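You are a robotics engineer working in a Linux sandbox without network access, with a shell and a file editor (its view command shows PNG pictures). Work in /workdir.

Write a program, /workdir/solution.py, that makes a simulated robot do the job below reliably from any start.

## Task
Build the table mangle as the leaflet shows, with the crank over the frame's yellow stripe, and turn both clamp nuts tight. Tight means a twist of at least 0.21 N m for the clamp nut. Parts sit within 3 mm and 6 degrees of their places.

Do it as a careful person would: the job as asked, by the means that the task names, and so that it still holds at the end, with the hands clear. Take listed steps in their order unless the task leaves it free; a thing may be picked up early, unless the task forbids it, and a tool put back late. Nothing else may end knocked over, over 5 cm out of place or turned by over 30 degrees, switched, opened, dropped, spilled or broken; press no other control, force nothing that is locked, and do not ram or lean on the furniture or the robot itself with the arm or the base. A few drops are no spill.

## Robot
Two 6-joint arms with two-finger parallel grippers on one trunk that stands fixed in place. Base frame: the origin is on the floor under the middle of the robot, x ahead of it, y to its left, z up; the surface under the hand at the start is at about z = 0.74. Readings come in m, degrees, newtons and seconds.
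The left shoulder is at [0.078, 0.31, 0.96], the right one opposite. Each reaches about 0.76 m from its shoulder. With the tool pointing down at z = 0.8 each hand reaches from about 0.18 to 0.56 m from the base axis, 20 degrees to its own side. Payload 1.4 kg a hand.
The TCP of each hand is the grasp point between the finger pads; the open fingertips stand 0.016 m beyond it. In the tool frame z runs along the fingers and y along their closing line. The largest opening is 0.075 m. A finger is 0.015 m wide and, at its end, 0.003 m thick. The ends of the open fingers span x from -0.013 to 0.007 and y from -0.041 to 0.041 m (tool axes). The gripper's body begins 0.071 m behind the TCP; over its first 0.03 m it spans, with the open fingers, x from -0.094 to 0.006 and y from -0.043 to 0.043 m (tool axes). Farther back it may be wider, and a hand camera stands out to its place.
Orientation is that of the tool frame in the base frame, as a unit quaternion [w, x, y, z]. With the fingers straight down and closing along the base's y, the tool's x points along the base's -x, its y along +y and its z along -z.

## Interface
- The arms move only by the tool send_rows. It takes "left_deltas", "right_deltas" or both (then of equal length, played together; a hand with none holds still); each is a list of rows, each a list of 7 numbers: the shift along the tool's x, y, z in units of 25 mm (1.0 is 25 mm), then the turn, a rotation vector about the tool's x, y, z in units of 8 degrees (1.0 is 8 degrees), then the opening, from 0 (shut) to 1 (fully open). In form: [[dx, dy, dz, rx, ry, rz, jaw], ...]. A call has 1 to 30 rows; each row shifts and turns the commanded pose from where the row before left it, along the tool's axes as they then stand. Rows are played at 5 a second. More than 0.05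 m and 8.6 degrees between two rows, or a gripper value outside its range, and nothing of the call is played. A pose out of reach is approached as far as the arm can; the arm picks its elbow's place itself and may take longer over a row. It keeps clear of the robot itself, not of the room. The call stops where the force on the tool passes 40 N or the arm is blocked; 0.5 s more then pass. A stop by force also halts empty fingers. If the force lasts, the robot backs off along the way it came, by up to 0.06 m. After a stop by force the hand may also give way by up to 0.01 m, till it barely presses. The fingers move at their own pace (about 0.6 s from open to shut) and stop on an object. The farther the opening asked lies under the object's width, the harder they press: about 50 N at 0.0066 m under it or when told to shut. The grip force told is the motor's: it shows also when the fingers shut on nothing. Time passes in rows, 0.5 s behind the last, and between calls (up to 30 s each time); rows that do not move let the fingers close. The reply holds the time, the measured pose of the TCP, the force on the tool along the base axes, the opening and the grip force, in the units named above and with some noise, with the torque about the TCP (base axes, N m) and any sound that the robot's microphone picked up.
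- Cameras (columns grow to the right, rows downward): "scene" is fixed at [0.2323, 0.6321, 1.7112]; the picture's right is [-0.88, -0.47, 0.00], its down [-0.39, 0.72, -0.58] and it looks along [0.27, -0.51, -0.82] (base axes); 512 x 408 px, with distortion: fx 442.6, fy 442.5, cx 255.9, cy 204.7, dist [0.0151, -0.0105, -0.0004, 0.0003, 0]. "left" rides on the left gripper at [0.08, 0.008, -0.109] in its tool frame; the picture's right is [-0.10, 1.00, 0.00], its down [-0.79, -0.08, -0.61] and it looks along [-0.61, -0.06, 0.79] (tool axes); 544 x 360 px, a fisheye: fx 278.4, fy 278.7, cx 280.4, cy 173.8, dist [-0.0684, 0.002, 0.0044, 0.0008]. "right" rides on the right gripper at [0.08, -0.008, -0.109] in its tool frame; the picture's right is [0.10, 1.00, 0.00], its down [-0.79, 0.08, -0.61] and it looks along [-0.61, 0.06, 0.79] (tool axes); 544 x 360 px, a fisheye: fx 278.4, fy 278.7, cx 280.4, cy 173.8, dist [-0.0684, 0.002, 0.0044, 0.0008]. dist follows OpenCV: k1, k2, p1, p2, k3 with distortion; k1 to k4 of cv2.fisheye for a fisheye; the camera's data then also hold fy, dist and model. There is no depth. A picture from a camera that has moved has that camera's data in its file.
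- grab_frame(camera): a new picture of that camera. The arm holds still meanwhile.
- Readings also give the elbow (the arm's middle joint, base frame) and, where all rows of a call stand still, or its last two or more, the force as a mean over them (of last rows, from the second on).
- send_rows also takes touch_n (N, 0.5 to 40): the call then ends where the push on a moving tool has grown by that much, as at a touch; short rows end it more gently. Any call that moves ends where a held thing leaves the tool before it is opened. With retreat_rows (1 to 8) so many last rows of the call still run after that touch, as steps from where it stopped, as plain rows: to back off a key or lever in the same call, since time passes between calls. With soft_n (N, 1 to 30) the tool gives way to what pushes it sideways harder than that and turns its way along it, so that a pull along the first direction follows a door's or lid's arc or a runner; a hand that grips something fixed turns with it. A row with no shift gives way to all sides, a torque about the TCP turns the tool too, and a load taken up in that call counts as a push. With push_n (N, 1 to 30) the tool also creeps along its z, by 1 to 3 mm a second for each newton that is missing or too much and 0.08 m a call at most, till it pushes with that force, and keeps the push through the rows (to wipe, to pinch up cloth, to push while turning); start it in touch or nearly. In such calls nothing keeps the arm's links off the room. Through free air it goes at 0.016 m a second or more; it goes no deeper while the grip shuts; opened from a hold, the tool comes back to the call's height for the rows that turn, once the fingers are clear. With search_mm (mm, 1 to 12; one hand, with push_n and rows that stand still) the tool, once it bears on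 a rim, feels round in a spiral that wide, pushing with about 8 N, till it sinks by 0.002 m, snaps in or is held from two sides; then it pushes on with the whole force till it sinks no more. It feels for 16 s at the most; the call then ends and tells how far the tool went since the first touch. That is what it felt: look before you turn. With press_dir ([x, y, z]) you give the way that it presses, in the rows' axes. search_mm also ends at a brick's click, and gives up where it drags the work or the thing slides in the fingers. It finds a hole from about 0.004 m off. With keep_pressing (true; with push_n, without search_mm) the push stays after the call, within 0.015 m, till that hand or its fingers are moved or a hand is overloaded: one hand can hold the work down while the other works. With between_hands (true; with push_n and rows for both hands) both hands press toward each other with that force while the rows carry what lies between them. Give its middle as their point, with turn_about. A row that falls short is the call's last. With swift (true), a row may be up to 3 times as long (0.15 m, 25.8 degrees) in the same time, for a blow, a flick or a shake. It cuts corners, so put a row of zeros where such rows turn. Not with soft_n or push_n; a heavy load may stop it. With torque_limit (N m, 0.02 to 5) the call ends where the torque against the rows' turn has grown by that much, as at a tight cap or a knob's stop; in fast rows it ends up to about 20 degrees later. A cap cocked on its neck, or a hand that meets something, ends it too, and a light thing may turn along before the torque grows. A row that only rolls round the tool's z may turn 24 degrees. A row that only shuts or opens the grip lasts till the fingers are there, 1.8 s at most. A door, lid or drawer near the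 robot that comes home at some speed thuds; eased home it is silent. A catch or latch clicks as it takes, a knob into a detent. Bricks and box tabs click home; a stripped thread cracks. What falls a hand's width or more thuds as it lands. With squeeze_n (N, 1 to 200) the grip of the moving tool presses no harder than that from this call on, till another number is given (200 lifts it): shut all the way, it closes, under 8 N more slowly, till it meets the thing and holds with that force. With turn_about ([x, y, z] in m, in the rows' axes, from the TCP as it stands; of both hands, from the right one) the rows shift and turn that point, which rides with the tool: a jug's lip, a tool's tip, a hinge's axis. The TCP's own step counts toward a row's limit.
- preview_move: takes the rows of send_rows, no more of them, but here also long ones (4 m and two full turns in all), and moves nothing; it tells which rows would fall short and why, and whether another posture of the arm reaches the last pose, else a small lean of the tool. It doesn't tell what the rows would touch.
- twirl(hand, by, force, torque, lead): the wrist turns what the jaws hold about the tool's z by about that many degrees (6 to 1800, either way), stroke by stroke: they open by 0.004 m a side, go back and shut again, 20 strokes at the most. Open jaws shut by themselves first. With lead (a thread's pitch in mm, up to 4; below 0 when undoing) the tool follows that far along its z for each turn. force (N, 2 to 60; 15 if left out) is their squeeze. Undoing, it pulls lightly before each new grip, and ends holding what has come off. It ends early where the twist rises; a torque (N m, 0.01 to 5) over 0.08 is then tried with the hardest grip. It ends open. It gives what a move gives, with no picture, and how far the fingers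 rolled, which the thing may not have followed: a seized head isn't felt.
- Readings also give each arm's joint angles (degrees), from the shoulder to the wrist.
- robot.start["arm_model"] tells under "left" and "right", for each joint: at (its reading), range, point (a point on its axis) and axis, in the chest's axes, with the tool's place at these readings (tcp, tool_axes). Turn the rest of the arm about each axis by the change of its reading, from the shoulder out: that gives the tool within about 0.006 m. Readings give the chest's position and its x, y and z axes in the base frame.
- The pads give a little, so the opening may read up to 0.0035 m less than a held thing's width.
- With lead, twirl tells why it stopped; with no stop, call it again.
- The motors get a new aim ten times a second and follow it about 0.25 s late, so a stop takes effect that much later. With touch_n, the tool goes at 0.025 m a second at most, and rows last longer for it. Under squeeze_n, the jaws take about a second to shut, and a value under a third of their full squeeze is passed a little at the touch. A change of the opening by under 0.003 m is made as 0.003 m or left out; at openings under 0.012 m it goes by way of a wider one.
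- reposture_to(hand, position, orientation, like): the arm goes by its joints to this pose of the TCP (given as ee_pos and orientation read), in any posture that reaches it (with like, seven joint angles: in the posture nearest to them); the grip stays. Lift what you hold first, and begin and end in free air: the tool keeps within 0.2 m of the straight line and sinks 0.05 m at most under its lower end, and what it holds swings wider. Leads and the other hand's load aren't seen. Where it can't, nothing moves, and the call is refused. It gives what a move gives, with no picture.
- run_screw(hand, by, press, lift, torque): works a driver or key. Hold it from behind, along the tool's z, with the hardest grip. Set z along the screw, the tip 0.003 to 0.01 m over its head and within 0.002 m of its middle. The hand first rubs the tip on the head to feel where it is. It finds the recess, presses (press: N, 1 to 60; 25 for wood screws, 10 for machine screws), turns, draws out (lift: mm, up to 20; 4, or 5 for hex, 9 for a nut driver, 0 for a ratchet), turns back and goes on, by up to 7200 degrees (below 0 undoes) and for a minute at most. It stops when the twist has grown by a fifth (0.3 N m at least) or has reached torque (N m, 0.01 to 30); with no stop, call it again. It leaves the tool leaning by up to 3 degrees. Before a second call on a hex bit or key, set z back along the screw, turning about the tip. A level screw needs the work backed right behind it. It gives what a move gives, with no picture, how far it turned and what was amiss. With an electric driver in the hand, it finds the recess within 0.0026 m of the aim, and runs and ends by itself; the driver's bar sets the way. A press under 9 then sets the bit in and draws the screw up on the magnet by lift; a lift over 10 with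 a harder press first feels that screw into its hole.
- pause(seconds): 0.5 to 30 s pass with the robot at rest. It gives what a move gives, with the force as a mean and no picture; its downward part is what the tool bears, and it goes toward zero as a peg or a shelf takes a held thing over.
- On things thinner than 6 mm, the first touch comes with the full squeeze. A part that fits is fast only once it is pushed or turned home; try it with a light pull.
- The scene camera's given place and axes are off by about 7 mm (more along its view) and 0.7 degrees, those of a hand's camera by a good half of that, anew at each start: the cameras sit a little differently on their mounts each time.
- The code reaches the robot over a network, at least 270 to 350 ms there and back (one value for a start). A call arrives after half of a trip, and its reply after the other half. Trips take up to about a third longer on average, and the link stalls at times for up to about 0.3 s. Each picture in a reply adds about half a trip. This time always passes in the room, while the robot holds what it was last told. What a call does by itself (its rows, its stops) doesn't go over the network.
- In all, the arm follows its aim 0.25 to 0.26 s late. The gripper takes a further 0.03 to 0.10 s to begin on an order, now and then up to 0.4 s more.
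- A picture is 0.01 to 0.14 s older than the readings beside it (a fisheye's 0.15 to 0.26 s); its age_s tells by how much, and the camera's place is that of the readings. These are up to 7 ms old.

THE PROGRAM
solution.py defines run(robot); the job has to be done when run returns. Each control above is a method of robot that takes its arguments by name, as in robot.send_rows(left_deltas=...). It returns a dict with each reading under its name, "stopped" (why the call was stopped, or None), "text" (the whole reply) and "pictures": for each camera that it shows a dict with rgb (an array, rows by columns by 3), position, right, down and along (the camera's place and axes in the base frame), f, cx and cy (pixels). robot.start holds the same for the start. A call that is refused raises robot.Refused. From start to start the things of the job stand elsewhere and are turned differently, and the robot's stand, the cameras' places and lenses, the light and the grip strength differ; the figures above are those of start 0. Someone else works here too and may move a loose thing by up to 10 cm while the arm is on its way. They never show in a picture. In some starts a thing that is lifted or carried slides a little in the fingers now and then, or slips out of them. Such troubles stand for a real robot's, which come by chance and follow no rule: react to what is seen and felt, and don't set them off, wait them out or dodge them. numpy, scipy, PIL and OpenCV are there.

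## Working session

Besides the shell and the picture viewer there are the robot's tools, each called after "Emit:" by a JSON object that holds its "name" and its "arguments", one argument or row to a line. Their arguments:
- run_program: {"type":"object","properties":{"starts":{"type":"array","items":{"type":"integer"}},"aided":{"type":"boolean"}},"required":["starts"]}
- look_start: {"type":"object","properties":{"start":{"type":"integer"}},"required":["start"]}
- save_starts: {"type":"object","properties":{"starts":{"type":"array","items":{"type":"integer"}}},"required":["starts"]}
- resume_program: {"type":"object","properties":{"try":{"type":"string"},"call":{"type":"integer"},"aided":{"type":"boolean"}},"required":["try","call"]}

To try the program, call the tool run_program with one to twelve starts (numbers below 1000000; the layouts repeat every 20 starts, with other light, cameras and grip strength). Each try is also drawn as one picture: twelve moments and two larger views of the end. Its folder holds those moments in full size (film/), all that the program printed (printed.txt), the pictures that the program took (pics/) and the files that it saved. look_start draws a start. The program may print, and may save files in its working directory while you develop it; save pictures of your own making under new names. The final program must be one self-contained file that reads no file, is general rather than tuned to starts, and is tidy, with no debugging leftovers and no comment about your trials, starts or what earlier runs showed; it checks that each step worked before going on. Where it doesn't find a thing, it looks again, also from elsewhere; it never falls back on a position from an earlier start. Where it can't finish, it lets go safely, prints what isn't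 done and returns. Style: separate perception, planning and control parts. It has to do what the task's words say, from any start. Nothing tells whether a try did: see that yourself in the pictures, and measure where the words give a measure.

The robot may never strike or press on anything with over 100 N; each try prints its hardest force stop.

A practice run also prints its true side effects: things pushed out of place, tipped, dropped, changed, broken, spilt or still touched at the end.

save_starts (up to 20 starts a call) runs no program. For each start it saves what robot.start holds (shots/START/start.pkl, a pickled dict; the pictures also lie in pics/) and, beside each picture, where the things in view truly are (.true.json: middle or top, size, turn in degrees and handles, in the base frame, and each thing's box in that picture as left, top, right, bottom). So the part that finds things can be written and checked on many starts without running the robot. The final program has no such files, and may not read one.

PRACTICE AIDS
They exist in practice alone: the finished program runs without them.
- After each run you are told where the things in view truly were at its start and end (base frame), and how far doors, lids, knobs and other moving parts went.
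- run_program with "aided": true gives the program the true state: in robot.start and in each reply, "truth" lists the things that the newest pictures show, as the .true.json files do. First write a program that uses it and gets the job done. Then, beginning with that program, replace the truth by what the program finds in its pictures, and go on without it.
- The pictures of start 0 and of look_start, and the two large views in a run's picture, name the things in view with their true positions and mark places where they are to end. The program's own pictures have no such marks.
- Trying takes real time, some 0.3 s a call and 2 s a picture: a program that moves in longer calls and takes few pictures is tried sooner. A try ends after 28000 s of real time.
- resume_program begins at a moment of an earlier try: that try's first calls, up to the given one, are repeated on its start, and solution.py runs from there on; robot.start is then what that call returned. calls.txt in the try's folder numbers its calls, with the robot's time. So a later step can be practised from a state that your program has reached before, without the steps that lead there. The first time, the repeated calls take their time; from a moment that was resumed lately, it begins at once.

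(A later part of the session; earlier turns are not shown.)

```bash
cd /workdir && cat src/d_shapes*.py && cat src/h_planning*.py
```

```text
BOTH = (1, -1)
QUARTERS = tuple(itertools.product(BOTH, BOTH))


@functools.lru_cache(64)
def hand_shape(side, opening):
    """The gripper with its camera, in the tool's frame, at an opening in millimetres."""
    cuts = [(14.3, (5.7, -5.8), (0.3, 3.2)), (-7.4, (3.3, -22), (0.2, 8.5)),
            (-50, (6.2, -68), (4.6, 22.9)), (-70, (6.2, -94), (4.6, 25))]
    half, mirror, solids = opening / 2, SIDES[side], []
    for sign in BOTH:
        rings = [[(x, sign * (half + y), z) for x in xs for y in ys] for z, xs, ys in cuts]
        solids += [Solid(a + b, paint) for a, b, paint in zip(rings, rings[1:], ("finger", "finger", "bulk"))]
    camera = np.array(list(itertools.product((-11, 11), (-11, 11), (-20, 4)))) @ ry(-37.5).T
    solids += [box((-20, 6.2), (mirror * (half - 34.8), mirror * (half + 5)), (-72, -65.1), "finger"),
               box((-90, 0), (-47, 47), (-98, -71), "bulk"),
               rod(2, (-200, -98), 33, "bulk", (-44, 0), sides=8)]
    strut = box((-20, 80), (3 * mirror, 13 * mirror), (-120, -110), "bulk")
    return Shape(solids), Shape([Solid(camera + (80, 8 * mirror, -109), "bulk"), strut])


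UPPER_ARM_SHAPE = Shape([box((-20, 60), (-40, 40), (0, 300), "bulk")], spacing=8)
FOREARM_SHAPE = Shape([box((-20, 300), (-38, 38), (240, 360), "bulk")], spacing=8)
WRIST_SHAPE = Shape([rod(0, (235, 355), 31, "bulk", (0, 250), sides=8), box((265, 350), (-30, 30), (250, 300), "bulk")],
                    spacing=8)
TRUNK_SHAPE = Shape([box((-100, 166), (-500, 500), (600, 860), "bulk"),
                     *(box((0, 118), (side * 242, side * 358), (860, 1010), "bulk") for side in BOTH)], spacing=8)
UNSEEN = Shape([box((380, 800), (-700, 700), (740, 932), "bulk")], spacing=20)


def frame_shape():
    """The origin is on the table under the middle of the frame, and x points to the stripe."""
    solids = [box((-133.8, 133.8), (-74.2, 74.2), (4.6, 11.6), "green"),
              box((119.3, 133.6), (-68.7, 68.7), (11.6, 11.8), "yellow")]
    for end in BOTH:
        cheek = (end * 103.2, end * 116.7)
        solids += [box(cheek, (-29.6, 29.6), (11.6, 68), "green"),
                   rod(2, (167.8, 192), 2.8, "steel", (end * 110, end * 22), sides=12),
                   box((-98.8, 98.8), (end * 27.4, end * 30.4), (11.6, 17.3), "green"),
                   box((end * 96.5, end * 98.8), (-27.4, 27.4), (11.6, 17.3), "green")]
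        for side in BOTH:
            post = [(12.9, 68), (29.6, 68), (29.6, 167.8), (14.5, 167.8), (12.9, 161)]
            wing = [(29.6, 45.8), (77.2, 77.4), (77.2, 81.6), (29.6, 81.6)]
            solids += [plate(cheek, [(side * y, z) for y, z in outline], "green") for outline in (post, wing)]
            solids.append(rod(2, (81.6, 93.5), 2.3, "steel", (end * 110, side * 56.5), sides=12))
    return Shape(solids)


def roller_shape(paint, *extras):
    solids = [rod(0, (-93.6, 93.6), 20.1, paint, sides=24), *extras]
    for end in BOTH:
        solids += [rod(0, (end * 93.6, end * 102.2), (14.5, 12.6), "steel"),
                   rod(0, (end * 102.2, end * 119.8), 11.7, "brass")]
    return Shape(solids)


def block_shape():
    """The flanges lie on either side in y."""
    body = [(x * end, y, z) for end in BOTH for y in (-7.5, 7.5) for x, z in ((11.7, 0), (12.5, 1.8), (12.5, 17))]
    solids = [Solid(body, "white"), rod(2, (17, 25.3, 27), (3.3, 3.3, 2), "white", sides=12)]
    flange = [(12.8, 3.6), (12.8, 17), (7.5, 17), (7.5, 7), (9.3, 3.6)]
    return Shape(solids + [plate((-17.2, 17.2), [(side * y, z) for y, z in flange], "white") for side in BOTH])


SHORT_STYLES = ((15, 0, 0), (30, 0, 0), (0, 0, 0), (45, 0, 0), (-15, 0, 0), (-30, 0, 0))
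LEANING_STYLES = ((15, 0, -6), (0, 0, -5), (30, 0, -7), (-15, 0, -3), (45, 0, -7.5), (-30, 0, 0), (38, 0, -7.5),
                  (-37, 0, 1))
LONG_STYLES = ((0, 3, 0), (10, 0, 0), (8, 18, 0), (20, 0, 0), (15, 32, 0), (30, 0, 0), (45, 0, 0), (45, -20, 0),
               (30, -50, 0), (45, -50, 0))


class Kind:
    """A sort of thing and how it is handled. The fingers close along its y.

    spin: the axis about which its turn doesn't matter; reversible: it may go in end for end;
    seats: where it belongs in the frame (mm); entry: the height at which it would catch;
    drop: how high over its seat it may be let go;
    ends: how far from its middle it has to fit; width, tip: its width between the fingers and the
    height of their tips; styles: the tool's tilts and shifts along x and z, the best first;
    level: the height of its origin over what it lies on; perches: how high that may be, give or take;
    paint, mark: its main paint, and the one that tells best whether and which way it is there.

    Each way in which a part may lie after a fall is a kind of its own. Its `proper` kind lists them in
    `lies`, and has the pose `within` there.
    """

    def __init__(self, name, shape, spin=None, reversible=True, seats=(), seat_turn=0, entry=0, drop=3, ends=0,
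                 width=0, tip=0, styles=SHORT_STYLES, squeeze=30, weight=0.0, level=0, perches=((0, 0.3),),
                 paint=None, mark=None):
        self.name, self.shape, self.spin, self.reversible = name, shape, spin, reversible
        self.seats = [pose(rz(seat_turn), np.array(seat) * MM) for seat in seats]
        self.entry, self.drop, self.ends = entry * MM, drop * MM, ends * MM
        self.width, self.tip, self.level = width * MM, tip * MM, level * MM
        self.styles, self.squeeze, self.weight = styles, squeeze, weight
        self.paint = PAINT.get(paint, shape.paints[0])
        self.mark = PAINT.get(mark, self.paint)
        self.small = shape.radius < 0.04
        self.perches = ((0, 0.3), (8, 4)) if self.small else perches
        self.proper, self.within, self.lies = self, np.eye(4), [self]

    def may_lie(self, angle, turn, width):
        """Adds the lie in which the part is turned about z and then tipped over about y."""
        R = ry(angle) @ rz(turn)
        corners = self.shape.corners @ R.T
        within = pose(R, -np.r_[(corners.min(0) + corners.max(0))[:2] / 2, corners[:, 2].min()])
        shape = Shape([Solid(apply(within, solid.points) / MM, list(PAINTS)[solid.paint])
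                       for solid in self.shape.solids])
        lie = Kind(self.name, shape, reversible=False, width=width, tip=shape.middle[2] / MM, styles=LEANING_STYLES,
                   squeeze=self.squeeze)
        lie.proper, lie.within = self, within
        self.lies.append(lie)


FRAME = Kind("frame", frame_shape(), reversible=False, perches=((0, 0.03),), mark="yellow")
PAN = Kind("drip pan",
           Shape([Solid([(a * x, b * y, z) for a, b in QUARTERS
                         for x, y, z in ((92, 24.3, 0), (94, 26.3, 19.6))], "tin"),
                  box((-94.2, 94.2), (-26.5, 26.5), (19.7, 20), "rim"),
                  box((-91.6, 91.6), (-23.9, 23.9), (19.9, 20.05), "zinc")]),
           seats=[(0, 0, 12)], entry=17.5, ends=94, width=52, tip=9,
           styles=((0, -15, 0), (6, -8, 0), (-8, -11, 0), (15, 0, 0), (30, 0, 0), (45, 0, 0), (45, -30, 0),
                   (34, 62, 0), (42, 69, 0), (30, -75, 0), (45, -75, 0)),
           squeeze=20, weight=1.0, paint="zinc")
CRANK_ROLLER = Kind("crank roller",
                    roller_shape("cream", rod(0, (119.8, 132.7), 4.3, "steel", sides=12),
                                 box((132.7, 139), (-7, 7), (-55, 5), "steel"),
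                                 rod(0, (139, 182.5), 8.8, "handle", (0, -50.4), sides=12)),
                    spin=0, reversible=False, seats=[(0, 0, 80)], entry=180, ends=110, width=40, tip=-12,
                    styles=LONG_STYLES, squeeze=50, weight=3.0, level=20, perches=((4, 3),), mark="handle")
PRESSURE_ROLLER = Kind("pressure roller", roller_shape("grey"), spin=0, seats=[(0, 0, 120)], entry=180,
                       ends=110, width=40, tip=-12, styles=LONG_STYLES, squeeze=50, weight=3.0, level=20,
                       perches=((4, 3),))
BLOCK = Kind("bearing block", block_shape(), seats=[(110, 0, 132), (-110, 0, 132)], seat_turn=90,
             entry=168, ends=15, width=26, tip=9)
SPRING = Kind("rubber spring", Shape([rod(2, (0, 17), 9, "red"), *(hole(4.2, z, paint="maroon") for z in (0, 17))]),
              spin=2, seats=[(110, 0, 150), (-110, 0, 150)], entry=159, width=18, tip=6, squeeze=8)
BOARD = Kind("feed board",
             Shape([box((-122, 122), (-22, 22), (0.2, 8.8), "pine"),
                    *(hole(3.8, 8.8, (end * 110, 0)) for end in BOTH)]),
             seats=[(0, 56.5, 82), (0, -56.5, 82)], entry=93.5, drop=8.5, ends=110, width=44, tip=2,
             styles=[(tilt, slide, depth) for depth in (-4, 0)
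                     for tilt, slide in ((20, 0), (10, 0), (30, 0), (30, -20), (45, 0), (0, 0), (45, -30))]
             + [(30, -105, 0), (45, -100, 0), (45, -60, 0)],
             squeeze=45, weight=0.5, perches=((14, 0.7), (4, 5)), mark="hole")
BAR = Kind("top bar",
           Shape([box((-125, 125), (-30, 30), (0, 7), "green"), box((-60, 60), (-6.8, 6.8), (7, 27.5), "green"),
                  *(hole(3.1, 7, (end * 110, end * 22)) for end in BOTH)]),
           seats=[(0, 0, 168)], entry=192, ends=110, width=14, tip=11,
           styles=LONG_STYLES, squeeze=50, weight=2.0, perches=((10, 6),))
NUT = Kind("clamp nut",
           Shape([rod(2, (0, 0.8, 14.1, 14.9), (13.1, 13.9, 13.9, 13.1), "black", sides=24),
                  rod(2, (-0.05, 15), 4.8, "brass"), hole(2.9, 15), hole(2.9, 0)]),
           spin=2, seats=[(110, 22, 181.5), (-110, -22, 181.5)], entry=192, width=28.5, tip=3.5)
for part_kind, *way in ((BLOCK, 90, 90, 34), (BLOCK, 90, 0, 26), (BLOCK, 137, 90, 34), (BLOCK, 147, 0, 26),
                        (SPRING, 90, 0, 18), (NUT, 90, 0, 28.5)):
    part_kind.may_lie(*way)
NUT_HOME, NUT_PITCH = 175 * MM, 1 * MM
ROLLER_REST = Kind("roller rest",
                   Shape([box((-82, 82), (-63, 63), (0, 6), "brown"),
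                          *(box((a * 60, a * 76), (b * y, b * (y + 6)), (6, 28), "brown")
                            for a, b in QUARTERS for y in (8, 56))]))
RACK = Kind("ribbed board",
            Shape([box((-90, 90), (-115, 115), (0, 6), "brown"),
                   *(box((end * 66, end * 74), (-115, 115), (6, 14), "brown") for end in BOTH)]))
STEPS = (PAN, CRANK_ROLLER, PRESSURE_ROLLER, BLOCK, SPRING, BOARD, BAR, NUT)


# ======================================================================================
# Planning: free room and paths
# ======================================================================================

def separation(a, A, b, B, most):
    """A lower bound of the distance between two shapes at their poses, up to `most`."""
    T = inv(B) @ A
    middle = apply(T, a.middle)
    if np.linalg.norm(middle - np.clip(middle, b.low, b.high)) > a.radius + most:
        return most
    return min(b.distance(apply(T, a.probes), most), a.distance(apply(inv(T), b.probes), most))


def hand_bodies(side, H, opening):
    return [(shape, H) for shape in hand_shape(side, round(opening / MM))]


def link_bodies(rig, q):
    chain = rig.joints.stand.T @ links(rig.side, q + rig.joints.offsets)
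    return list(zip((UPPER_ARM_SHAPE, FOREARM_SHAPE, WRIST_SHAPE), chain[1:]))


def off_trunk(rig, q, opening, most):
    """How far the hand keeps from the trunk as the robot reckons it, which is by the readings."""
    return min(separation(*body, TRUNK_SHAPE, np.eye(4), most)
               for body in hand_bodies(rig.side, forward(rig.side, q), opening))


class Room:
    """What is in the way: shapes at their poses, the table, and tall things of unknown shape.

    taken: places that have turned out to be no good for setting something down."""

    def __init__(self, ground, obstacles, taken=()):
        self.ground, self.obstacles, self.taken = ground, list(obstacles), list(taken)

    def plus(self, obstacles):
        return Room(self.ground, self.obstacles + list(obstacles), self.taken)

    def clearance(self, movers, most, need=-1.0):
        """The least distance from the movers to anything; the search ends below `need`."""
        for shape, T in movers:
            points = apply(T, shape.corners)
            most = min(most, points[:, 2].min() - TABLE + 3 * MM, self.ground.from_tall(points))
            if shape is not FOREARM_SHAPE:
                most = separation(shape, T, TRUNK_SHAPE, np.eye(4), most)
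            for other, place in self.obstacles:
                if most < need:
                    return most
                most = separation(shape, T, other, place, max(most, 0)) if most > 0 else min(
                    most, separation(shape, T, other, place, 0))
        return most

    def round_arm(self, rig, q, opening, most, need=-1.0, load=None):
        """The clearance of an arm at these joint angles. load: a shape and its pose in the hand."""
        H = rig.tool_at(q)
        movers = hand_bodies(rig.side, H, opening) + link_bodies(rig, q)[1:]
        movers += [(load[0], H @ load[1])] if load else []
        return min(self.clearance(movers, most, need), off_trunk(rig, q, opening, most + 6 * MM) - 6 * MM)


FREE = 0.02
Path = collections.namedtuple("Path", "out across into spare")


def straight_out(rig, q, clearance, least):
    """The roomiest straight line from q into free air: its joint angles and their clearances."""
    H, best = rig.tool_at(q), (math.inf, None, None)
    behind, inward = unit((H[:3, 0] - H[:3, 2]) * [1, 1, 0]), unit((arm_base(rig.side) - H[:3, 3]) * [1, 1, 0])
    for direction in (UP, -H[:3, 2], behind, behind + UP, 0.3 * inward + UP, inward + UP, UP - 0.3 * inward,
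                      0.4 * UP + H[:3, 1], 0.4 * UP - H[:3, 1]):
        qs, spares = [q], [clearance(q, FREE + 2 * MM, -1)]
        while len(qs) < 26 and spares[-1] >= least:
            qs.append(rig.joints_for(shift(*0.008 * len(qs) * unit(direction)) @ H))
            cost = np.sum(1 / (np.maximum(spares, 0) + 3 * MM) ** 2)
            if joint_room(qs[-1]) < 2 or cost > best[0]:
                break
            spares.append(clearance(qs[-1], FREE + 2 * MM, least))
            if spares[-1] > FREE + MM:
                best = (cost, qs, spares)
                break
    return best[1:]


def winding_out(rig, q, clearance, least):
    """The same for a way that takes each step toward more room."""
    random, qs, spares = np.random.default_rng(0), [q], [clearance(q, FREE + 2 * MM, -1)]
    for _ in range(40):
        H, steps = rig.tool_at(qs[-1]), []
        for direction in unit(random.normal(size=(16, 3)) + 0.7 * UP):
            step = rig.joints_for(shift(*0.006 * direction) @ H @ pose(rot(0.015 * random.normal(size=3))))
            spare = clearance(step, FREE + 2 * MM, least) if joint_room(step) > 2 else -1
            if spare >= least:
                steps.append((spare + MM * direction[2] + 0.1 * MM * min(joint_room(step), 15), step, spare))
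        if steps:
            _, step, spare = max(steps, key=lambda way: way[0])
            qs.append(step)
            spares.append(spare)
< truncated lines 266-388 >
... across, np.cross(T[:3, 0], across)], T[:3, 3])


@functools.cache
def variants(kind):
    """Turns that leave a part the same, each with a cost."""
    flips = range(0, 360, 15) if kind.spin == 2 else (0, 180) if kind.reversible else (0,)
    leans = (0, 12, -12, 25, -25) if kind.spin == 0 else (0,)
    return [(abs(lean) / 15, pose(rz(flip) @ rx(lean))) for flip in flips for lean in leans]


def seated(kind, T, seat):
    """The pose at the seat that is nearest to T among those that are as good as the seat itself."""
    if kind.spin is None:
        ways = [seat @ turn for _, turn in variants(kind)]
        return min(ways, key=lambda way: gap(way, T)[1])
    have, want = T[:3, kind.spin], seat[:3, kind.spin]
    if kind.reversible and have @ want < 0:
        want = -want
    swing = np.cross(have, want)
    return pose(rot(unit(swing) * math.atan2(np.linalg.norm(swing), have @ want)) @ T[:3, :3], seat[:3, 3])


def hold_at(point, tilt, yaw=0.0):
    """The tool's pose with its fingertips at the height of the point and their pads over it."""
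    pads = (5.5 * math.cos(math.radians(tilt)) + 7 * math.sin(math.radians(tilt))) * MM
    return pose(tool_axes(yaw, tilt), point + pads * UP) @ shift(MM, 0, -10 * MM)


@functools.cache
def holds(kind):
    """The tool's poses on a part, each with a cost. One far from the middle is a last resort."""
    return [(0.4 * rank + 10 * (abs(slide) > 40),
             pose(rz(flip)) @ hold_at(np.array([slide * MM, 0, kind.tip + depth * MM]), tilt))
            for rank, (tilt, slide, depth) in enumerate(kind.styles)
            for flip in ((0,) if kind.reversible else (0, 180))]


def strain(rig, poses):
    """A cost that grows as the poses come near the limits of the arm."""
    spare = math.inf
    for H in poses:
        spare = min(spare, joint_room(rig.joints_for(H)))
        if spare < 7:
            return math.inf
    return (22 / spare) ** 2


class Site:
    """A pose of a part at which a hand comes down on it, or with it, from a height.

    needs: the clearances of fingers and camera; tried: the arms and holds that have gone wrong before."""

    def __init__(self, kind, T, room, rise=HOVER, play=PLAY_TO_TAKE, needs=(3 * MM, 1.5 * MM), tried=()):
        self.kind, self.T, self.room = kind, T, room
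        self.rise, self.play, self.needs = rise, play, needs
        self.tried, self.known = tried, {}

    def best(self, rig, hold):
        """The cost and the tool's pose of the best way for this arm with that hold."""
        if (rig, hold) not in self.known:
            cost, H = self.search(rig, holds(self.kind)[hold][1])
            self.known[rig, hold] = cost + 2 * self.tried.count((rig, hold)), H
        return self.known[rig, hold]

    def search(self, rig, hold):
        best, ways = (math.inf, None), []
        if np.linalg.norm(self.T[:3, 3] - arm_base(rig.side)) > 0.8:
            return best
        for cost, turn in variants(self.kind):
            H = upright(self.kind, self.T) @ turn @ hold
            cost += strain(rig, [shift(z=self.rise) @ H, H])
            if cost < math.inf:
                ways.append((cost + (rig.joints_for(H)[5] / 120) ** 2, H))
        for cost, H in sorted(ways, key=lambda way: way[0]):
            if cost < best[0]:
                best = min(best, (cost + self.tightness(rig, H), H), key=lambda way: way[0])
        return best

    def tightness(self, rig, H):
        """A cost that grows as the hand, its camera or the arm come near something."""
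        q, opening = rig.joints_for(H), self.kind.width + self.play
        spare = off_trunk(rig, q, opening, 14 * MM) - 4 * MM
        if spare < 0:
            return math.inf
        cost = 6 * (1 - spare / (10 * MM)) ** 2
        hands, cameras = zip(*(hand_bodies(rig.side, shift(z=height) @ H, opening)
                               for height in np.linspace(0, self.rise, int(self.rise / 0.025) + 2)))
        for movers, need in zip((hands, cameras, link_bodies(rig, q)[1:]), (*self.needs, 6 * MM)):
            spare = self.room.clearance(movers, need + 6 * MM, need) - need
            if spare < 0:
                return math.inf
            cost += 3 * (1 - spare / (6 * MM)) ** 2
        return cost

    def rigs(self, rigs):
        return [rig for rig in rigs if any(self.best(rig, k)[1] is not None for k in range(len(holds(self.kind))))]


def seat_site(kind, frame, seat, room, tried=()):
    """The pan goes in near edge first, which keeps the camera beside the posts."""
    T, rise = frame @ seat, kind.entry - seat[2, 3] + 8 * MM
    if kind is PAN:
        near = -np.sign(frame[0, 1])
        T = T @ shift(y=near * PAN_EDGE) @ pose(rx(-near * PAN_LEAN)) @ shift(y=-near * PAN_EDGE)
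    need = {BOARD: -5.5 * MM, PAN: -3 * MM}.get(kind, -1.5 * MM)
    return Site(kind, T, room, rise, PLAY_TO_LEAVE, (need, 4 * MM), tried)


def direct(rigs, source, target):
    """The best single transfer between two sites, or None."""
    best = None
    for (k, (cost, _)), rig in itertools.product(enumerate(holds(source.kind)), rigs):
        first, second = sorted((source, target), key=lambda site: -len(site.known))
        if cost + first.best(rig, k)[0] < (best.cost if best else math.inf):
            cost += first.best(rig, k)[0] + second.best(rig, k)[0]
            if cost < (best.cost if best else math.inf):
                best = Transfer(cost, rig, k, source.best(rig, k)[1], target.best(rig, k)[1], target)
    return best


def free_spots(kind, room, keep_off=()):
    """Poses in which a part could lie on the table, clear of everything."""
    spare = room.ground.spare(room.obstacles + room.taken + list(keep_off))
    places = np.mgrid[0.2:0.66:0.025, -0.65:0.66:0.025].reshape(2, -1).T
    yaws = (0,) if kind.spin == 2 else range(0, 180 if kind.reversible else 360, 45 if kind.small else 15)
    probes = kind.shape.probes[::max(1, len(kind.shape.probes) // 120)]
    outline = np.vstack([probes @ rx(roll).T for roll in ((78, -78) if kind is CRANK_ROLLER else (0,))])
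    spots = []
    for yaw in yaws:
        points = places[:, None] + (outline @ rz(yaw).T)[:, :2]
        free = room.ground.lookup(spare, points).min(1) > (0.022 if kind.small else 0.018)
        spots += [pose(rz(yaw), (*place, TABLE + kind.level)) for place in places[free]]
    return spots


def tipped_up(lie, T):
    """A fallen part's pose at T, tipped so far that it settles one step nearer to upright."""
    fallen_by = math.degrees(math.acos(lie.within[2, 2]))
    T = T @ pose(ry(-73 if fallen_by < 100 else 90 - fallen_by), lie.shape.middle) @ shift(*-lie.shape.middle)
    return shift(z=TABLE - apply(T, lie.shape.corners)[:, 2].min()) @ T


def settled(kind, T):
    """The lie and the pose in which a part comes to rest that is let go on the table at T."""
    proper = T @ kind.within
    lie = max(kind.proper.lies, key=lambda lie: (proper @ inv(lie.within))[2, 2])
    T = proper @ inv(lie.within)
    return lie, seated(lie, T, pose(rz(heading(T)), (*T[:2, 3], TABLE + lie.level)))


def ranked(spots, givers, takers, near):
    """Spots in the order in which both sets of arms are likely to reach them with ease."""
    def stretch(T, rigs):
        return min(abs(np.linalg.norm((T[:3, 3] - arm_base(rig.side))[:2]) - 0.34) for rig in rigs)

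    random = np.random.default_rng(0)
    return sorted(spots, key=lambda T: stretch(T, givers) ** 2 + stretch(T, takers) ** 2
                  + 0.01 * np.linalg.norm(T[:3, 3] - near) + 0.002 * random.random())


def way_down(rig, kind, hold, room, near):
    """A transfer that leaves a part, held like this, on the table; or None."""
    ways = []
    for T in ranked(free_spots(kind, room), [rig], [rig], near)[:300]:
        site = Site(kind, T, room, play=PLAY_TO_LEAVE, needs=(-2 * MM, 0.0))
        cost, H = site.best(rig, hold)
        ways += [] if H is None else [Transfer(cost, rig, hold, None, H, site)]
        if len(ways) >= 5:
            break
    return min(ways, key=lambda way: way.cost, default=None)


def by_way_of(rigs, source, targets, room, spots, patience=150):
    """The best two transfers by way of one of the spots, or None."""
    givers, takers = source.rigs(rigs), [rig for target in targets for rig in target.rigs(rigs)]
    ways = []
    if givers and takers:
        for T in ranked(spots, givers, takers, source.T[:3, 3])[:patience]:
            spot = Site(source.kind, T, room)
            first = direct(givers, source, spot)
            ways += [[first, last] for last in (first and direct(takers, spot, t) for t in targets) if last]
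            if len(ways) >= 8:
                break
    return min(ways, key=lambda way: way[0].cost + way[1].cost, default=None)


def plan_route(rigs, source, targets, later=None, keep_off=()):
    """Transfers that bring a part to one of the targets, or None.

    With `later`, the room as it will be by then, the last one starts from a spot off `keep_off`."""
    kind, room = source.kind, source.room
    ways = [] if later else [[way] for way in (direct(rigs, source, target) for target in targets) if way]
    best = min(ways, key=lambda way: way[0].cost, default=None)
    if best and best[0].cost < 12:
        return best
    later = later or room
    spots = free_spots(kind, later, keep_off)
    way = by_way_of(rigs, source, targets, later, spots)
    if way and (not best or way[0].cost + way[1].cost + 5 < best[0].cost):
        return way
    if best or not source.rigs(rigs):
        return best
    takers = [rig for target in targets for rig in target.rigs(rigs)]
    for T in ranked(free_spots(kind, room), source.rigs(rigs), takers or rigs, source.T[:3, 3])[:40]:
        first = direct(rigs, source, Site(kind, T, room))
        way = first and by_way_of(rigs, first.site, targets, later, spots, patience=25)
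        if way:
            return [first, *way]
    return None


# ======================================================================================
# Planning: sliding the frame to where both arms reach all of it
# ======================================================================================

Pull = collections.namedtuple("Pull", "grips poses")
FRAME_RIM = FRAME.shape.probes[FRAME.shape.probes[:, 2] < 6 * MM][::3]
CRANK_ROOM = Shape([box((133, 185), (-60, 60), (15, 140), "bulk")], spacing=8)
WING_PLAY = 42 * MM


def slide(start, end):
    distance, angle = gap(start, end)
    return [blend(start, end, share) for share in np.linspace(0, 1, int(distance / 0.02 + angle / 6) + 2)]


def awkwardness(F):
    """How hard the seats are to reach with the frame there; under 4 all are easy."""
    x, y = F[:2, 3]
    return ((x - 0.41) / 0.022) ** 2 + (y / 0.04) ** 2 + (wrap(heading(F) - 90, 180) / 9) ** 2


def effort(start, end):
    distance, angle = gap(start, end)
    return 1 + 8 * distance + angle / 40


def hauling_cost(rig, G, poses, room):
    """The strain on an arm that keeps the grip G on the frame through the poses."""
    cost = strain(rig, [shift(z=HOVER) @ F @ G for F in (poses[0], poses[-1])] + [F @ G for F in poses])
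    if cost < math.inf:
        beyond = shift(*0.025 * unit((poses[-1] @ G - poses[0] @ G)[:3, 3])) @ poses[-1]
        qs = [rig.joints_for(F @ G) for F in (beyond, *poses[::2])]
        if all(q is not None and room.round_arm(rig, q, WING_PLAY, 0.011, 0.01) >= 0.01 for q in qs):
            return cost
    return math.inf


def wing_grip(rig, end, side, poses, room):
    """The best grip on a wing that this arm can keep through the poses, or None."""
    ways = []
    for tilt, y, z in ((45, 58, 62), (35, 62, 64), (55, 58, 62)):
        G = hold_at(np.array([end * 110, side * y, z]) * MM, tilt, -90 * side)
        ways.append((hauling_cost(rig, G, poses, room) + abs(tilt - 45) / 20, G))
    cost, G = min(ways, key=lambda way: way[0])
    return G if cost < math.inf else None


def two_handed(rigs, poses, room):
    """A pull with a hand on each of the near wings, or None."""
    left_end, near = np.sign(poses[-1][1, 0]), -np.sign(poses[-1][0, 1])
    grips = {rig: wing_grip(rig, SIDES[rig.side] * left_end, near, poses, room) for rig in rigs}
    return None if any(G is None for G in grips.values()) else Pull(grips, poses)


def pivots(rigs, start, room, fits):
    """The pulls by which one hand on a wing turns the frame about its far foot."""
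    for rig, (end, side), angle in itertools.product(rigs, QUARTERS, (45, -45, 28, -28, 14, -14)):
        foot = shift(*-0.145 * unit(np.array([110 * end, 70 * side])))
        poses = [start @ foot @ pose(rz(a)) @ inv(foot) for a in np.linspace(0, angle, 8)]
        G = wing_grip(rig, end, side, poses, room) if fits(poses) else None
        if G is not None:
            yield Pull({rig: G}, poses)


def plan_pulls(rigs, F, room):
    """Pulls that bring the frame to the best free place: some by one hand, and a last one by both."""
    spare = room.ground.spare(room.obstacles)
    clear = Ground.distances(~Ground.footprint(room.obstacles))

    def fits(poses):
        spares = [Ground.lookup(spare, apply(T, FRAME_RIM)).min() for T in poses]
        return min(spares[1:]) >= min(spares[0], 0.012)

    def drawback(T):
        crowded = max(0, 0.03 - Ground.lookup(clear, apply(T, np.vstack([FRAME_RIM, CRANK_ROOM.probes]))).min())
        return awkwardness(T) + (crowded / 0.018) ** 2

    def prospects(start):
        return sorted(((cost + effort(start, T), T) for cost, T in goals), key=lambda goal: goal[0])

    goals = [pose(rz(square + turn), (x, y, TABLE)) for square in (90, -90) for turn in (0, 7, -7, 14, -14)
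             for x in np.arange(0.425, 0.6, 0.01) for y in np.arange(-0.15, 0.151, 0.015)]
    goals = sorted(((drawback(T), T) for T in goals if Ground.lookup(spare, apply(T, FRAME_RIM)).min() >= 0.012),
                   key=lambda goal: goal[0])[:300]
    least, plan, beam = drawback(F), [], [(0, F, [])]
    for _ in range(6 if goals else 0):
        branches = []
        for spent, start, pulls in beam:
            open_goals = (goal for goal in prospects(start) if spent + goal[0] < least and fits(slide(start, goal[1])))
            for cost, goal in itertools.islice(open_goals, 6):
                pull = spent + cost < least and two_handed(rigs, slide(start, goal), room)
                if pull:
                    least, plan = spent + cost, pulls + [pull]
            if spent + prospects(start)[0][0] < least - 2:
                for pull in pivots(rigs, start, room, fits):
                    end = pull.poses[-1]
                    branches.append((spent + effort(start, end), end, pulls + [pull]))
        for spent, end, pulls in branches:
            if spent + drawback(end) < least:
                least, plan = spent + drawback(end), pulls
        beam = []
        for branch in sorted(branches, key=lambda branch: 0.5 * branch[0] + prospects(branch[1])[0][0]):
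            if len(beam) < 10 and all(effort(branch[1], other[1]) > 1.25 for other in beam):
                beam.append(branch)
    return plan
```

```bash
cd /workdir && sed -n 1,350p src/j_job.py
```

```text
# ======================================================================================
# The job
# ======================================================================================

# Where the left camera looks from, and its tool's yaw and tilt; the right one mirrors them.
SURVEY_VIEWS = [((0.22, 0.30, 1.12), -35, -5), ((0.27, 0.12, 1.11), -10, 0), ((0.33, 0.24, 1.11), -85, -10),
                ((0.44, 0.38, 1.07), -70, 10), ((0.26, 0.30, 1.10), 45, -5), ((0.20, 0.38, 1.12), 0, -10)]
AT_REST = np.array([28, 0, 86, 78, 0, 0.0])
PATIENCE = 7
HAUL_FORCE, RUB_FORCE = 13, 3
RUB_RADII = np.array([1.5, 4.5, 6, 7.5, 9, 10.5, 12]) * MM
TIGHT = 0.30


def ends_of(kind):
    """The points of a part by which its place is judged."""
    sides = (PAN_EDGE, -PAN_EDGE) if kind is PAN else (0,)
    return np.array([(end * kind.ends, side, 0) for end in BOTH for side in sides])


def seat_tolerance(kind):
    """A part that has missed its seat rests at the height of the entry; one well under that is in."""
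    return np.clip((kind.entry - kind.seats[0][2, 3]) / 2, 3.3 * MM, 5 * MM)


class Job:
    def __init__(self, robot):
        belief = Belief()
        self.arms = [Arm(belief, side, robot.start) for side in SIDES]
        self.drive, self.sight = Drive(robot, self.arms), Sight(robot, belief, self.arms)
        self.frame_placed, self.surveys, self.random = False, 0, np.random.default_rng(0)
        self.taken = []

    # ---- what is where ----------------------------------------------------------------

    @property
    def frame(self):
        return self.sight.frame

    def parts(self, *kinds):
        return [thing for thing in self.sight.things if thing.kind.proper in kinds]

    def loose(self):
        """The parts that are still to be fitted, in the leaflet's order."""
        return [part for kind in STEPS for part in self.parts(kind) if part.parent is not self.frame]

    def slack_nuts(self):
        return [nut for nut in self.parts(NUT) if nut.twist < TIGHT]

    def room(self, *without):
        bodies = [thing.body for thing in self.sight.things if thing not in without and not thing.lost]
        return Room(self.sight.ground, bodies + [(UNSEEN, np.eye(4))] * self.frame.lost, self.taken)

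    def seat_room(self, kind, F):
        """The frame at F with the parts that go in before this kind."""
        before = STEPS[:STEPS.index(kind)]
        return Room(self.sight.ground, [(FRAME.shape, F)] + [(k.shape, F @ seat) for k in before for seat in k.seats])

    def share_out_seats(self, F):
        for kind in STEPS:
            parts = sorted(self.parts(kind), key=lambda part: part.pose()[1, 3])
            seats = sorted(kind.seats, key=lambda seat: (F @ seat)[1, 3] - 0.5 * (F @ seat)[0, 3])
            for part, seat in zip(parts, seats):
                part.seat = seat

    # ---- moving about -----------------------------------------------------------------

    def other(self, arm):
        return self.arms[1 - self.arms.index(arm)]

    def nearer_arm(self, T):
        return self.arms[int(T[1, 3] < 0)]

    def room_for(self, arm, *without):
        other = self.other(arm)
        bodies = hand_bodies(other.side, other.hand.pose(), other.opening) + link_bodies(other, other.joints.q)
        return self.room(arm.held, *without).plus(bodies)

    def path_to(self, arm, H):
        load = arm.held and (arm.held.kind.shape, arm.held.T)
        goal = arm.joints_for(H)
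        return joint_room(goal) > 0.5 and plan_path(arm, self.room_for(arm), goal, max(arm.opening, arm.jaw), load)

    def travel(self, arm, H, settle=False):
        """Goes to a pose round whatever is in the way."""
        path = self.path_to(arm, H) or self.withdraw(self.other(arm)) and self.path_to(arm, H)
        if not path:
            raise Setback(f"no way for the {arm.side} arm")
        self.drive.follow(arm, path, settle)

    def withdraw(self, arm):
        """Takes an idle arm out of the way. Returns whether it has moved."""
        rest = arm.tool_at(AT_REST * [SIDES[arm.side], 1, 1, 1, 1, 1])
        path = gap(arm.hand.pose(), rest)[0] > 0.08 and not arm.held and self.path_to(arm, rest)
        if path:
            self.drive.follow(arm, path)
        return bool(path)

    def rise(self, arm, height):
        self.drive.move(arm, arm.line(shift(z=height) @ arm.hand.pose(), 0.012))

    def turn_to(self, arm, thing, skip=0, T=None):
        """Takes a camera to where it has a good view of a thing. Returns whether it got there."""
        T = thing.pose() if T is None else T
        for H in vantages(arm, thing.kind.shape, T, self.room_for(arm, thing))[skip:skip + 4]:
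            path = self.path_to(arm, H)
            if path:
                self.drive.follow(arm, path)
                return True
        return False

    def overview(self):
        """Pictures of the whole table by both hands, from other places each time."""
        pictures = []
        for arm in self.arms:
            self.withdraw(self.other(arm))
            arm.jaw, mirror = 0.05, SIDES[arm.side]
            for (x, y, z), yaw, tilt in SURVEY_VIEWS:
                yaw += self.random.uniform(-12, 12) * bool(self.surveys)
                H = camera_at(arm, (x, mirror * y, z), mirror * yaw, tilt)
                path = H is not None and self.path_to(arm, H)
                if path:
                    self.drive.follow(arm, path)
                    pictures.append(self.sight.look(arm, fingers=True))
        self.surveys += 1
        return pictures

    def close_ups(self, thing, T):
        """Pictures of a thing, should it be at T, from two places by the nearer hand."""
        arm = self.nearer_arm(T)
        self.withdraw(self.other(arm))
        return [self.sight.look(arm) for skip in (0, 6) if self.turn_to(arm, thing, skip, T)]

    def survey(self):
        """Looks for whatever is missing, and takes a closer look at what is in doubt."""
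        pictures = self.overview()
        for part in self.sight.missing():
            if part.fell_from is not None:
                pictures += self.close_ups(part, shift(z=TABLE + 0.03 - part.fell_from[2, 3]) @ part.fell_from)
        doubts = self.sight.take_stock(pictures)
        for thing, poses in doubts.items():
            pictures += [picture for T in poses for picture in self.close_ups(thing, T)]
        if doubts:
            for thing in doubts:
                thing.lost = True
            self.sight.take_stock(pictures)

    # ---- taking and leaving parts -----------------------------------------------------

    def look_around(self, arm, thing, wider):
        """Looks for a thing from other places than the present one. Returns whether it is there."""
        return any(self.turn_to(arm, thing, skip) and self.sight.spot(self.sight.look(arm), thing, wider)
                   for skip in (0, 5))

    def check_frame(self):
        """Makes sure of where the frame stands, from where there is a good view of it."""
        arm = self.nearer_arm(self.frame.T)
        self.withdraw(self.other(arm))
        for skip, doubt in ((0, 0), (3, 12)):
            self.frame.loosen(lying(FRAME, self.frame.T, doubt, doubt / 3))
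            if self.turn_to(arm, self.frame, skip):
                self.sight.frame_misses = 1
                self.sight.look(arm)
            if not self.sight.frame_misses:
                return
        self.frame.lost = True
        self.frame_placed = any(thing.parent is self.frame for thing in self.sight.things)
        raise Setback("the frame isn't where it was")

    def mind_frame(self, misses=2):
        if self.sight.frame_misses >= misses:
            raise Setback("the frame seems to have moved")

    def take(self, part, transfer):
        kind, before, arm, planned = part.kind, part.pose(), transfer.rig, transfer.take
        hold = inv(upright(kind, before)) @ planned
        part.tried.append((arm, transfer.hold))
        self.withdraw(self.other(arm))
        arm.jaw, arm.hold = kind.width + PLAY_TO_TAKE, transfer.hold
        self.travel(arm, shift(z=HOVER) @ planned, settle=True)
        if not self.sight.inspect(self.sight.look(arm), part, lying(kind, before, 6, 6)):
            part.lost = not self.look_around(arm, part, lying(kind, before, 8, 8))
            if part.lost:
                raise Setback(f"a {kind.name} isn't where it was")
            self.travel(arm, shift(z=HOVER) @ planned, settle=True)
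        H = upright(kind, part.pose()) @ hold
        if part.kind is not kind or np.any(np.greater(gap(H, planned), (0.008, 10))):
            raise Setback(f"a {kind.name} has moved")
        self.drive.move(arm, arm.line(H, 0.006, shift(z=HOVER) @ H), settle=True)
        self.drive.align(arm, H, np.zeros((1, 3)), 1.3 * MM)
        if gap(arm.hand.pose(), H)[0] > 4 * MM:
            raise Setback(f"the fingers didn't get round a {kind.name}")
        self.drive.set_jaws({arm: 0.0}, squeeze_n=kind.squeeze)
        if arm.opening < kind.width / 2:
            part.lost = True
            part.not_at.append((kind, part.pose()))
        if abs(arm.opening - kind.width + MM) > 4 * MM:
            raise Setback(f"the fingers didn't close on a {kind.name}")
        part.hand_over(arm.hand, np.zeros((6, 6)))
        part.T[1, 3], part.fell_from = 0, None
        part.loosen(self.grip_doubt(part, 0.6, 1.5))
        arm.held = part
        self.rise(arm, HOVER)
        self.check_held(arm)

    @staticmethod
    def grip_doubt(part, millimetres, degrees):
        return in_own_axes(part.kind, part.T[:3, :3].T, spread(millimetres, degrees))

    def check_held(self, arm, watcher=None, strict=True):
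        """Sees how the part sits in the fingers."""
        part = arm.held
        part.loosen(self.grip_doubt(part, 0.25, 0.3))
        if not arm.holds():
            raise Setback(f"a {part.kind.name} slipped out")
        for eye in (arm, watcher) if watcher else (arm,):
            score = self.sight.spot(self.sight.look(eye), part, self.grip_doubt(part, 4, 7))
            if score == 0 and strict and eye is arm:
                raise Setback(f"a {part.kind.name} has shifted in the fingers")

    def let_go(self, arm, parent, rise):
        part = arm.held
        self.drive.relax(arm)
        arm.held = None
        self.drive.set_jaws({arm: part.kind.width + PLAY_TO_LEAVE})
        T = part.pose()
        part.put(parent, inv(parent.pose()) @ T if parent else T,
                 in_own_axes(part.kind, np.eye(3), spread(1.5, np.array([2, 1, 1]) if part.kind.ends > 0.05 else 2.5)))
        self.rise(arm, rise)

    def set_down(self, arm, transfer):
        """Leaves the part on the table."""
        part, spot = arm.held, transfer.site.T
        self.travel(arm, shift(z=HOVER) @ transfer.leave)
        self.check_held(arm, strict=False)
        T = seated(part.kind, transfer.leave @ part.T, spot)
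        T[2, 3] += TABLE - apply(T, part.kind.shape.corners)[:, 2].min()
        self.lower(arm, T @ inv(part.T))
        if part.pose()[2, 3] - T[2, 3] > 6 * MM and len(self.taken) < 6:
            self.taken.append((part.kind.shape, T))
            self.rise(arm, HOVER)
            raise Setback(f"something lies where a {part.kind.name} was to be set down")
        self.let_go(arm, None, HOVER)
        part.kind, T = settled(part.kind, part.pose())
        part.put(None, T, lying(part.kind, T, 2, 3))
        if not self.sight.inspect(self.sight.look(arm), part, lying(part.kind, T, 6, 8)):
            part.lost, part.fell_from = True, T

    def put_aside(self, arm):
        """Leaves what the hand holds on the nearest free spot."""
        part = arm.held
        transfer = way_down(arm, part.kind, arm.hold, self.room(part), part.pose()[:3, 3])
        if not transfer:
            raise Setback(f"no place for a {part.kind.name}")
        self.withdraw(self.other(arm))
        self.set_down(arm, transfer)

    def lower(self, arm, H):
        """Goes straight down to H, and a little further so that the part bears lightly."""
        height = arm.hand.pose()[2, 3] - H[2, 3]
        qs = arm.line(shift(z=-3 * MM) @ H, 0.004, shift(z=height) @ H)
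        bearing = np.clip(np.arange(len(qs))[::-1] / 3, 0, 1)
        orders = [arm.order_for(q, bearing=share) for q, share in zip(qs, bearing)]
        self.drive.bear(arm, dithered(orders) + fading(orders[-1], 8, 2.0))

    def rest_on(self, arm, top):
        """Sets the part down lightly on what it meets at about the tool's pose `top`."""
        touch, press = arm.order_for(arm.aim(shift(z=-1.5 * MM) @ top)), arm.order_for(arm.aim(top), -RUB_FORCE * UP)
        self.drive.bear(arm, [*np.linspace(arm.order, touch, 4)[1:], *dithered(np.linspace(touch, press, 5)[1:]),
                              *fading(press, 3, 2.0)])

    def rub(self, arm, top, radii, settle=False):
        """Rubs the part round on what it rests on. Friction keeps it well inside the ordered radii."""
        middle, push, spiral = (top @ arm.held.T)[:3, 3], -RUB_FORCE * UP, []
        for radius, angle in zip(np.linspace(*radii, 12), np.arange(12) * 30 + radii[0] / MM * 240):
            sway = pose(rz(radius / 0.0065 * math.sin(math.radians(1.6 * angle))), radius * rz(angle)[0] + middle)
            spiral.append(arm.order_for(arm.aim(sway @ shift(*-middle) @ top), push))
        self.drive.bear(arm, dithered(spiral) + (fading(arm.order_for(arm.aim(top), push), 6, 2.0) if settle else []))

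    def slide_down(self, arm, H):
        """Lowers a part that has entered its seat to H, in stages. Returns False where it catches."""
        def height():
            return arm.hand.pose()[2, 3] - H[2, 3]

        for stage in np.linspace(height(), 3 * MM, int((height() + 0.02) / 0.03) + 1)[1:]:
            qs = arm.line(shift(z=stage) @ H, 0.003, shift(z=height()) @ H)
            self.drive.bear(arm, dithered([arm.order_for(q) for q in qs]) + fading(arm.order_for(qs[-1]), 6, 2.0))
            if height() > stage + 6 * MM:
                self.rub(arm, shift(z=stage) @ H, (4 * MM, 3 * MM), settle=True)
            if height() > stage + 6 * MM:
                return False
        self.rest_on(arm, H)
        self.rub(arm, H, (4 * MM, 3 * MM), settle=True)
        return True

    def offset_from_seat(self, part):
        """How far each end of the part is from its place: sideways and upward."""
        T = inv(self.frame.pose()) @ part.pose()
        miss = apply(T, ends_of(part.kind)) - apply(seated(part.kind, T, part.seat), ends_of(part.kind))
        return np.linalg.norm(miss[:, :2], axis=1).max(), miss[:, 2].max()

    def bring_over(self, arm, transfer, watcher):
        """Lines the part up just above where it goes in. Returns the tool's pose with it seated."""
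        part, kind = arm.held, arm.held.kind
        for tolerance in (1.2 * MM, 2.5 * MM, 2.5 * MM):
            self.check_held(arm, watcher)
            self.mind_frame()
            H = seated(kind, transfer.leave @ part.T, self.frame.pose() @ part.seat) @ inv(part.T)
            over = shift(z=kind.entry - part.seat[2, 3] + 3.5 * MM) @ H
            if not self.drive.align(arm, over, apply(part.T, ends_of(kind)), tolerance):
                break
        return H

    def feel_in(self, arm, H):
        """Rubs the part on the rim of its seat and follows it down. Returns whether it went in."""
        part = arm.held
        ends, rim = apply(part.T, ends_of(part.kind)), shift(z=part.kind.entry - part.seat[2, 3]) @ H
        self.rest_on(arm, rim)
        for radii in (*zip(RUB_RADII, RUB_RADII[1:]), (RUB_RADII[-1], 3 * MM), None):
            miss = apply(arm.hand.pose(), ends) - apply(rim, ends)
            if np.linalg.norm(miss[:, :2], axis=1).max() > 9 * MM:
                break
            if miss[:, 2].max() < -2.5 * MM and miss[:, 2].mean() < -3.5 * MM:
                return self.slide_down(arm, shift(*miss.mean(0) * [0.6, 0.6, 0]) @ H)
            if radii:
                self.rub(arm, rim, radii)
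        return False

    def lean_on(self, arm, H, force):
        """Pushes sideways from H, bearing down a little. Returns where the held part comes to rest."""
        order = arm.order_for(arm.aim(H), force - RUB_FORCE * UP)
        self.drive.bear(arm, dithered(np.linspace(arm.order, order, 7)[1:]) + fading(order, 6, 2.0))
        return arm.held.pose()[:3, 3]

    def lay_in(self, arm, transfer):
        """Sets the pan's near edge into the recess, centres it there by feel and lets it tip in."""
        pan, F = arm.held, self.frame.pose()
        along, inward = F[:3, 0], F[:3, 1] * np.sign(F[0, 1])
        self.travel(arm, shift(z=transfer.site.rise) @ transfer.leave, settle=True)
        self.check_held(arm)
        self.mind_frame()
        H = shift(*7 * MM * inward) @ seated(PAN, transfer.leave @ pan.T, transfer.site.T) @ inv(pan.T)
        self.drive.align(arm, shift(z=9 * MM) @ H, apply(pan.T, ends_of(PAN)), 2.5 * MM)
        self.rest_on(arm, H)
        if arm.hand.pose()[2, 3] - H[2, 3] > 7.5 * MM:
            raise Setback("the drip pan rests on something")
        stops = [self.lean_on(arm, shift(*way * 6 * MM * along) @ H, way * 5 * along) @ along for way in (1, -1, 1)]
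        middle = np.mean(stops[1:]) - (H @ pan.T)[:3, 3] @ along
        if not 2 * MM < stops[2] - stops[1] < 13 * MM:
            raise Setback("the drip pan doesn't go in")
```

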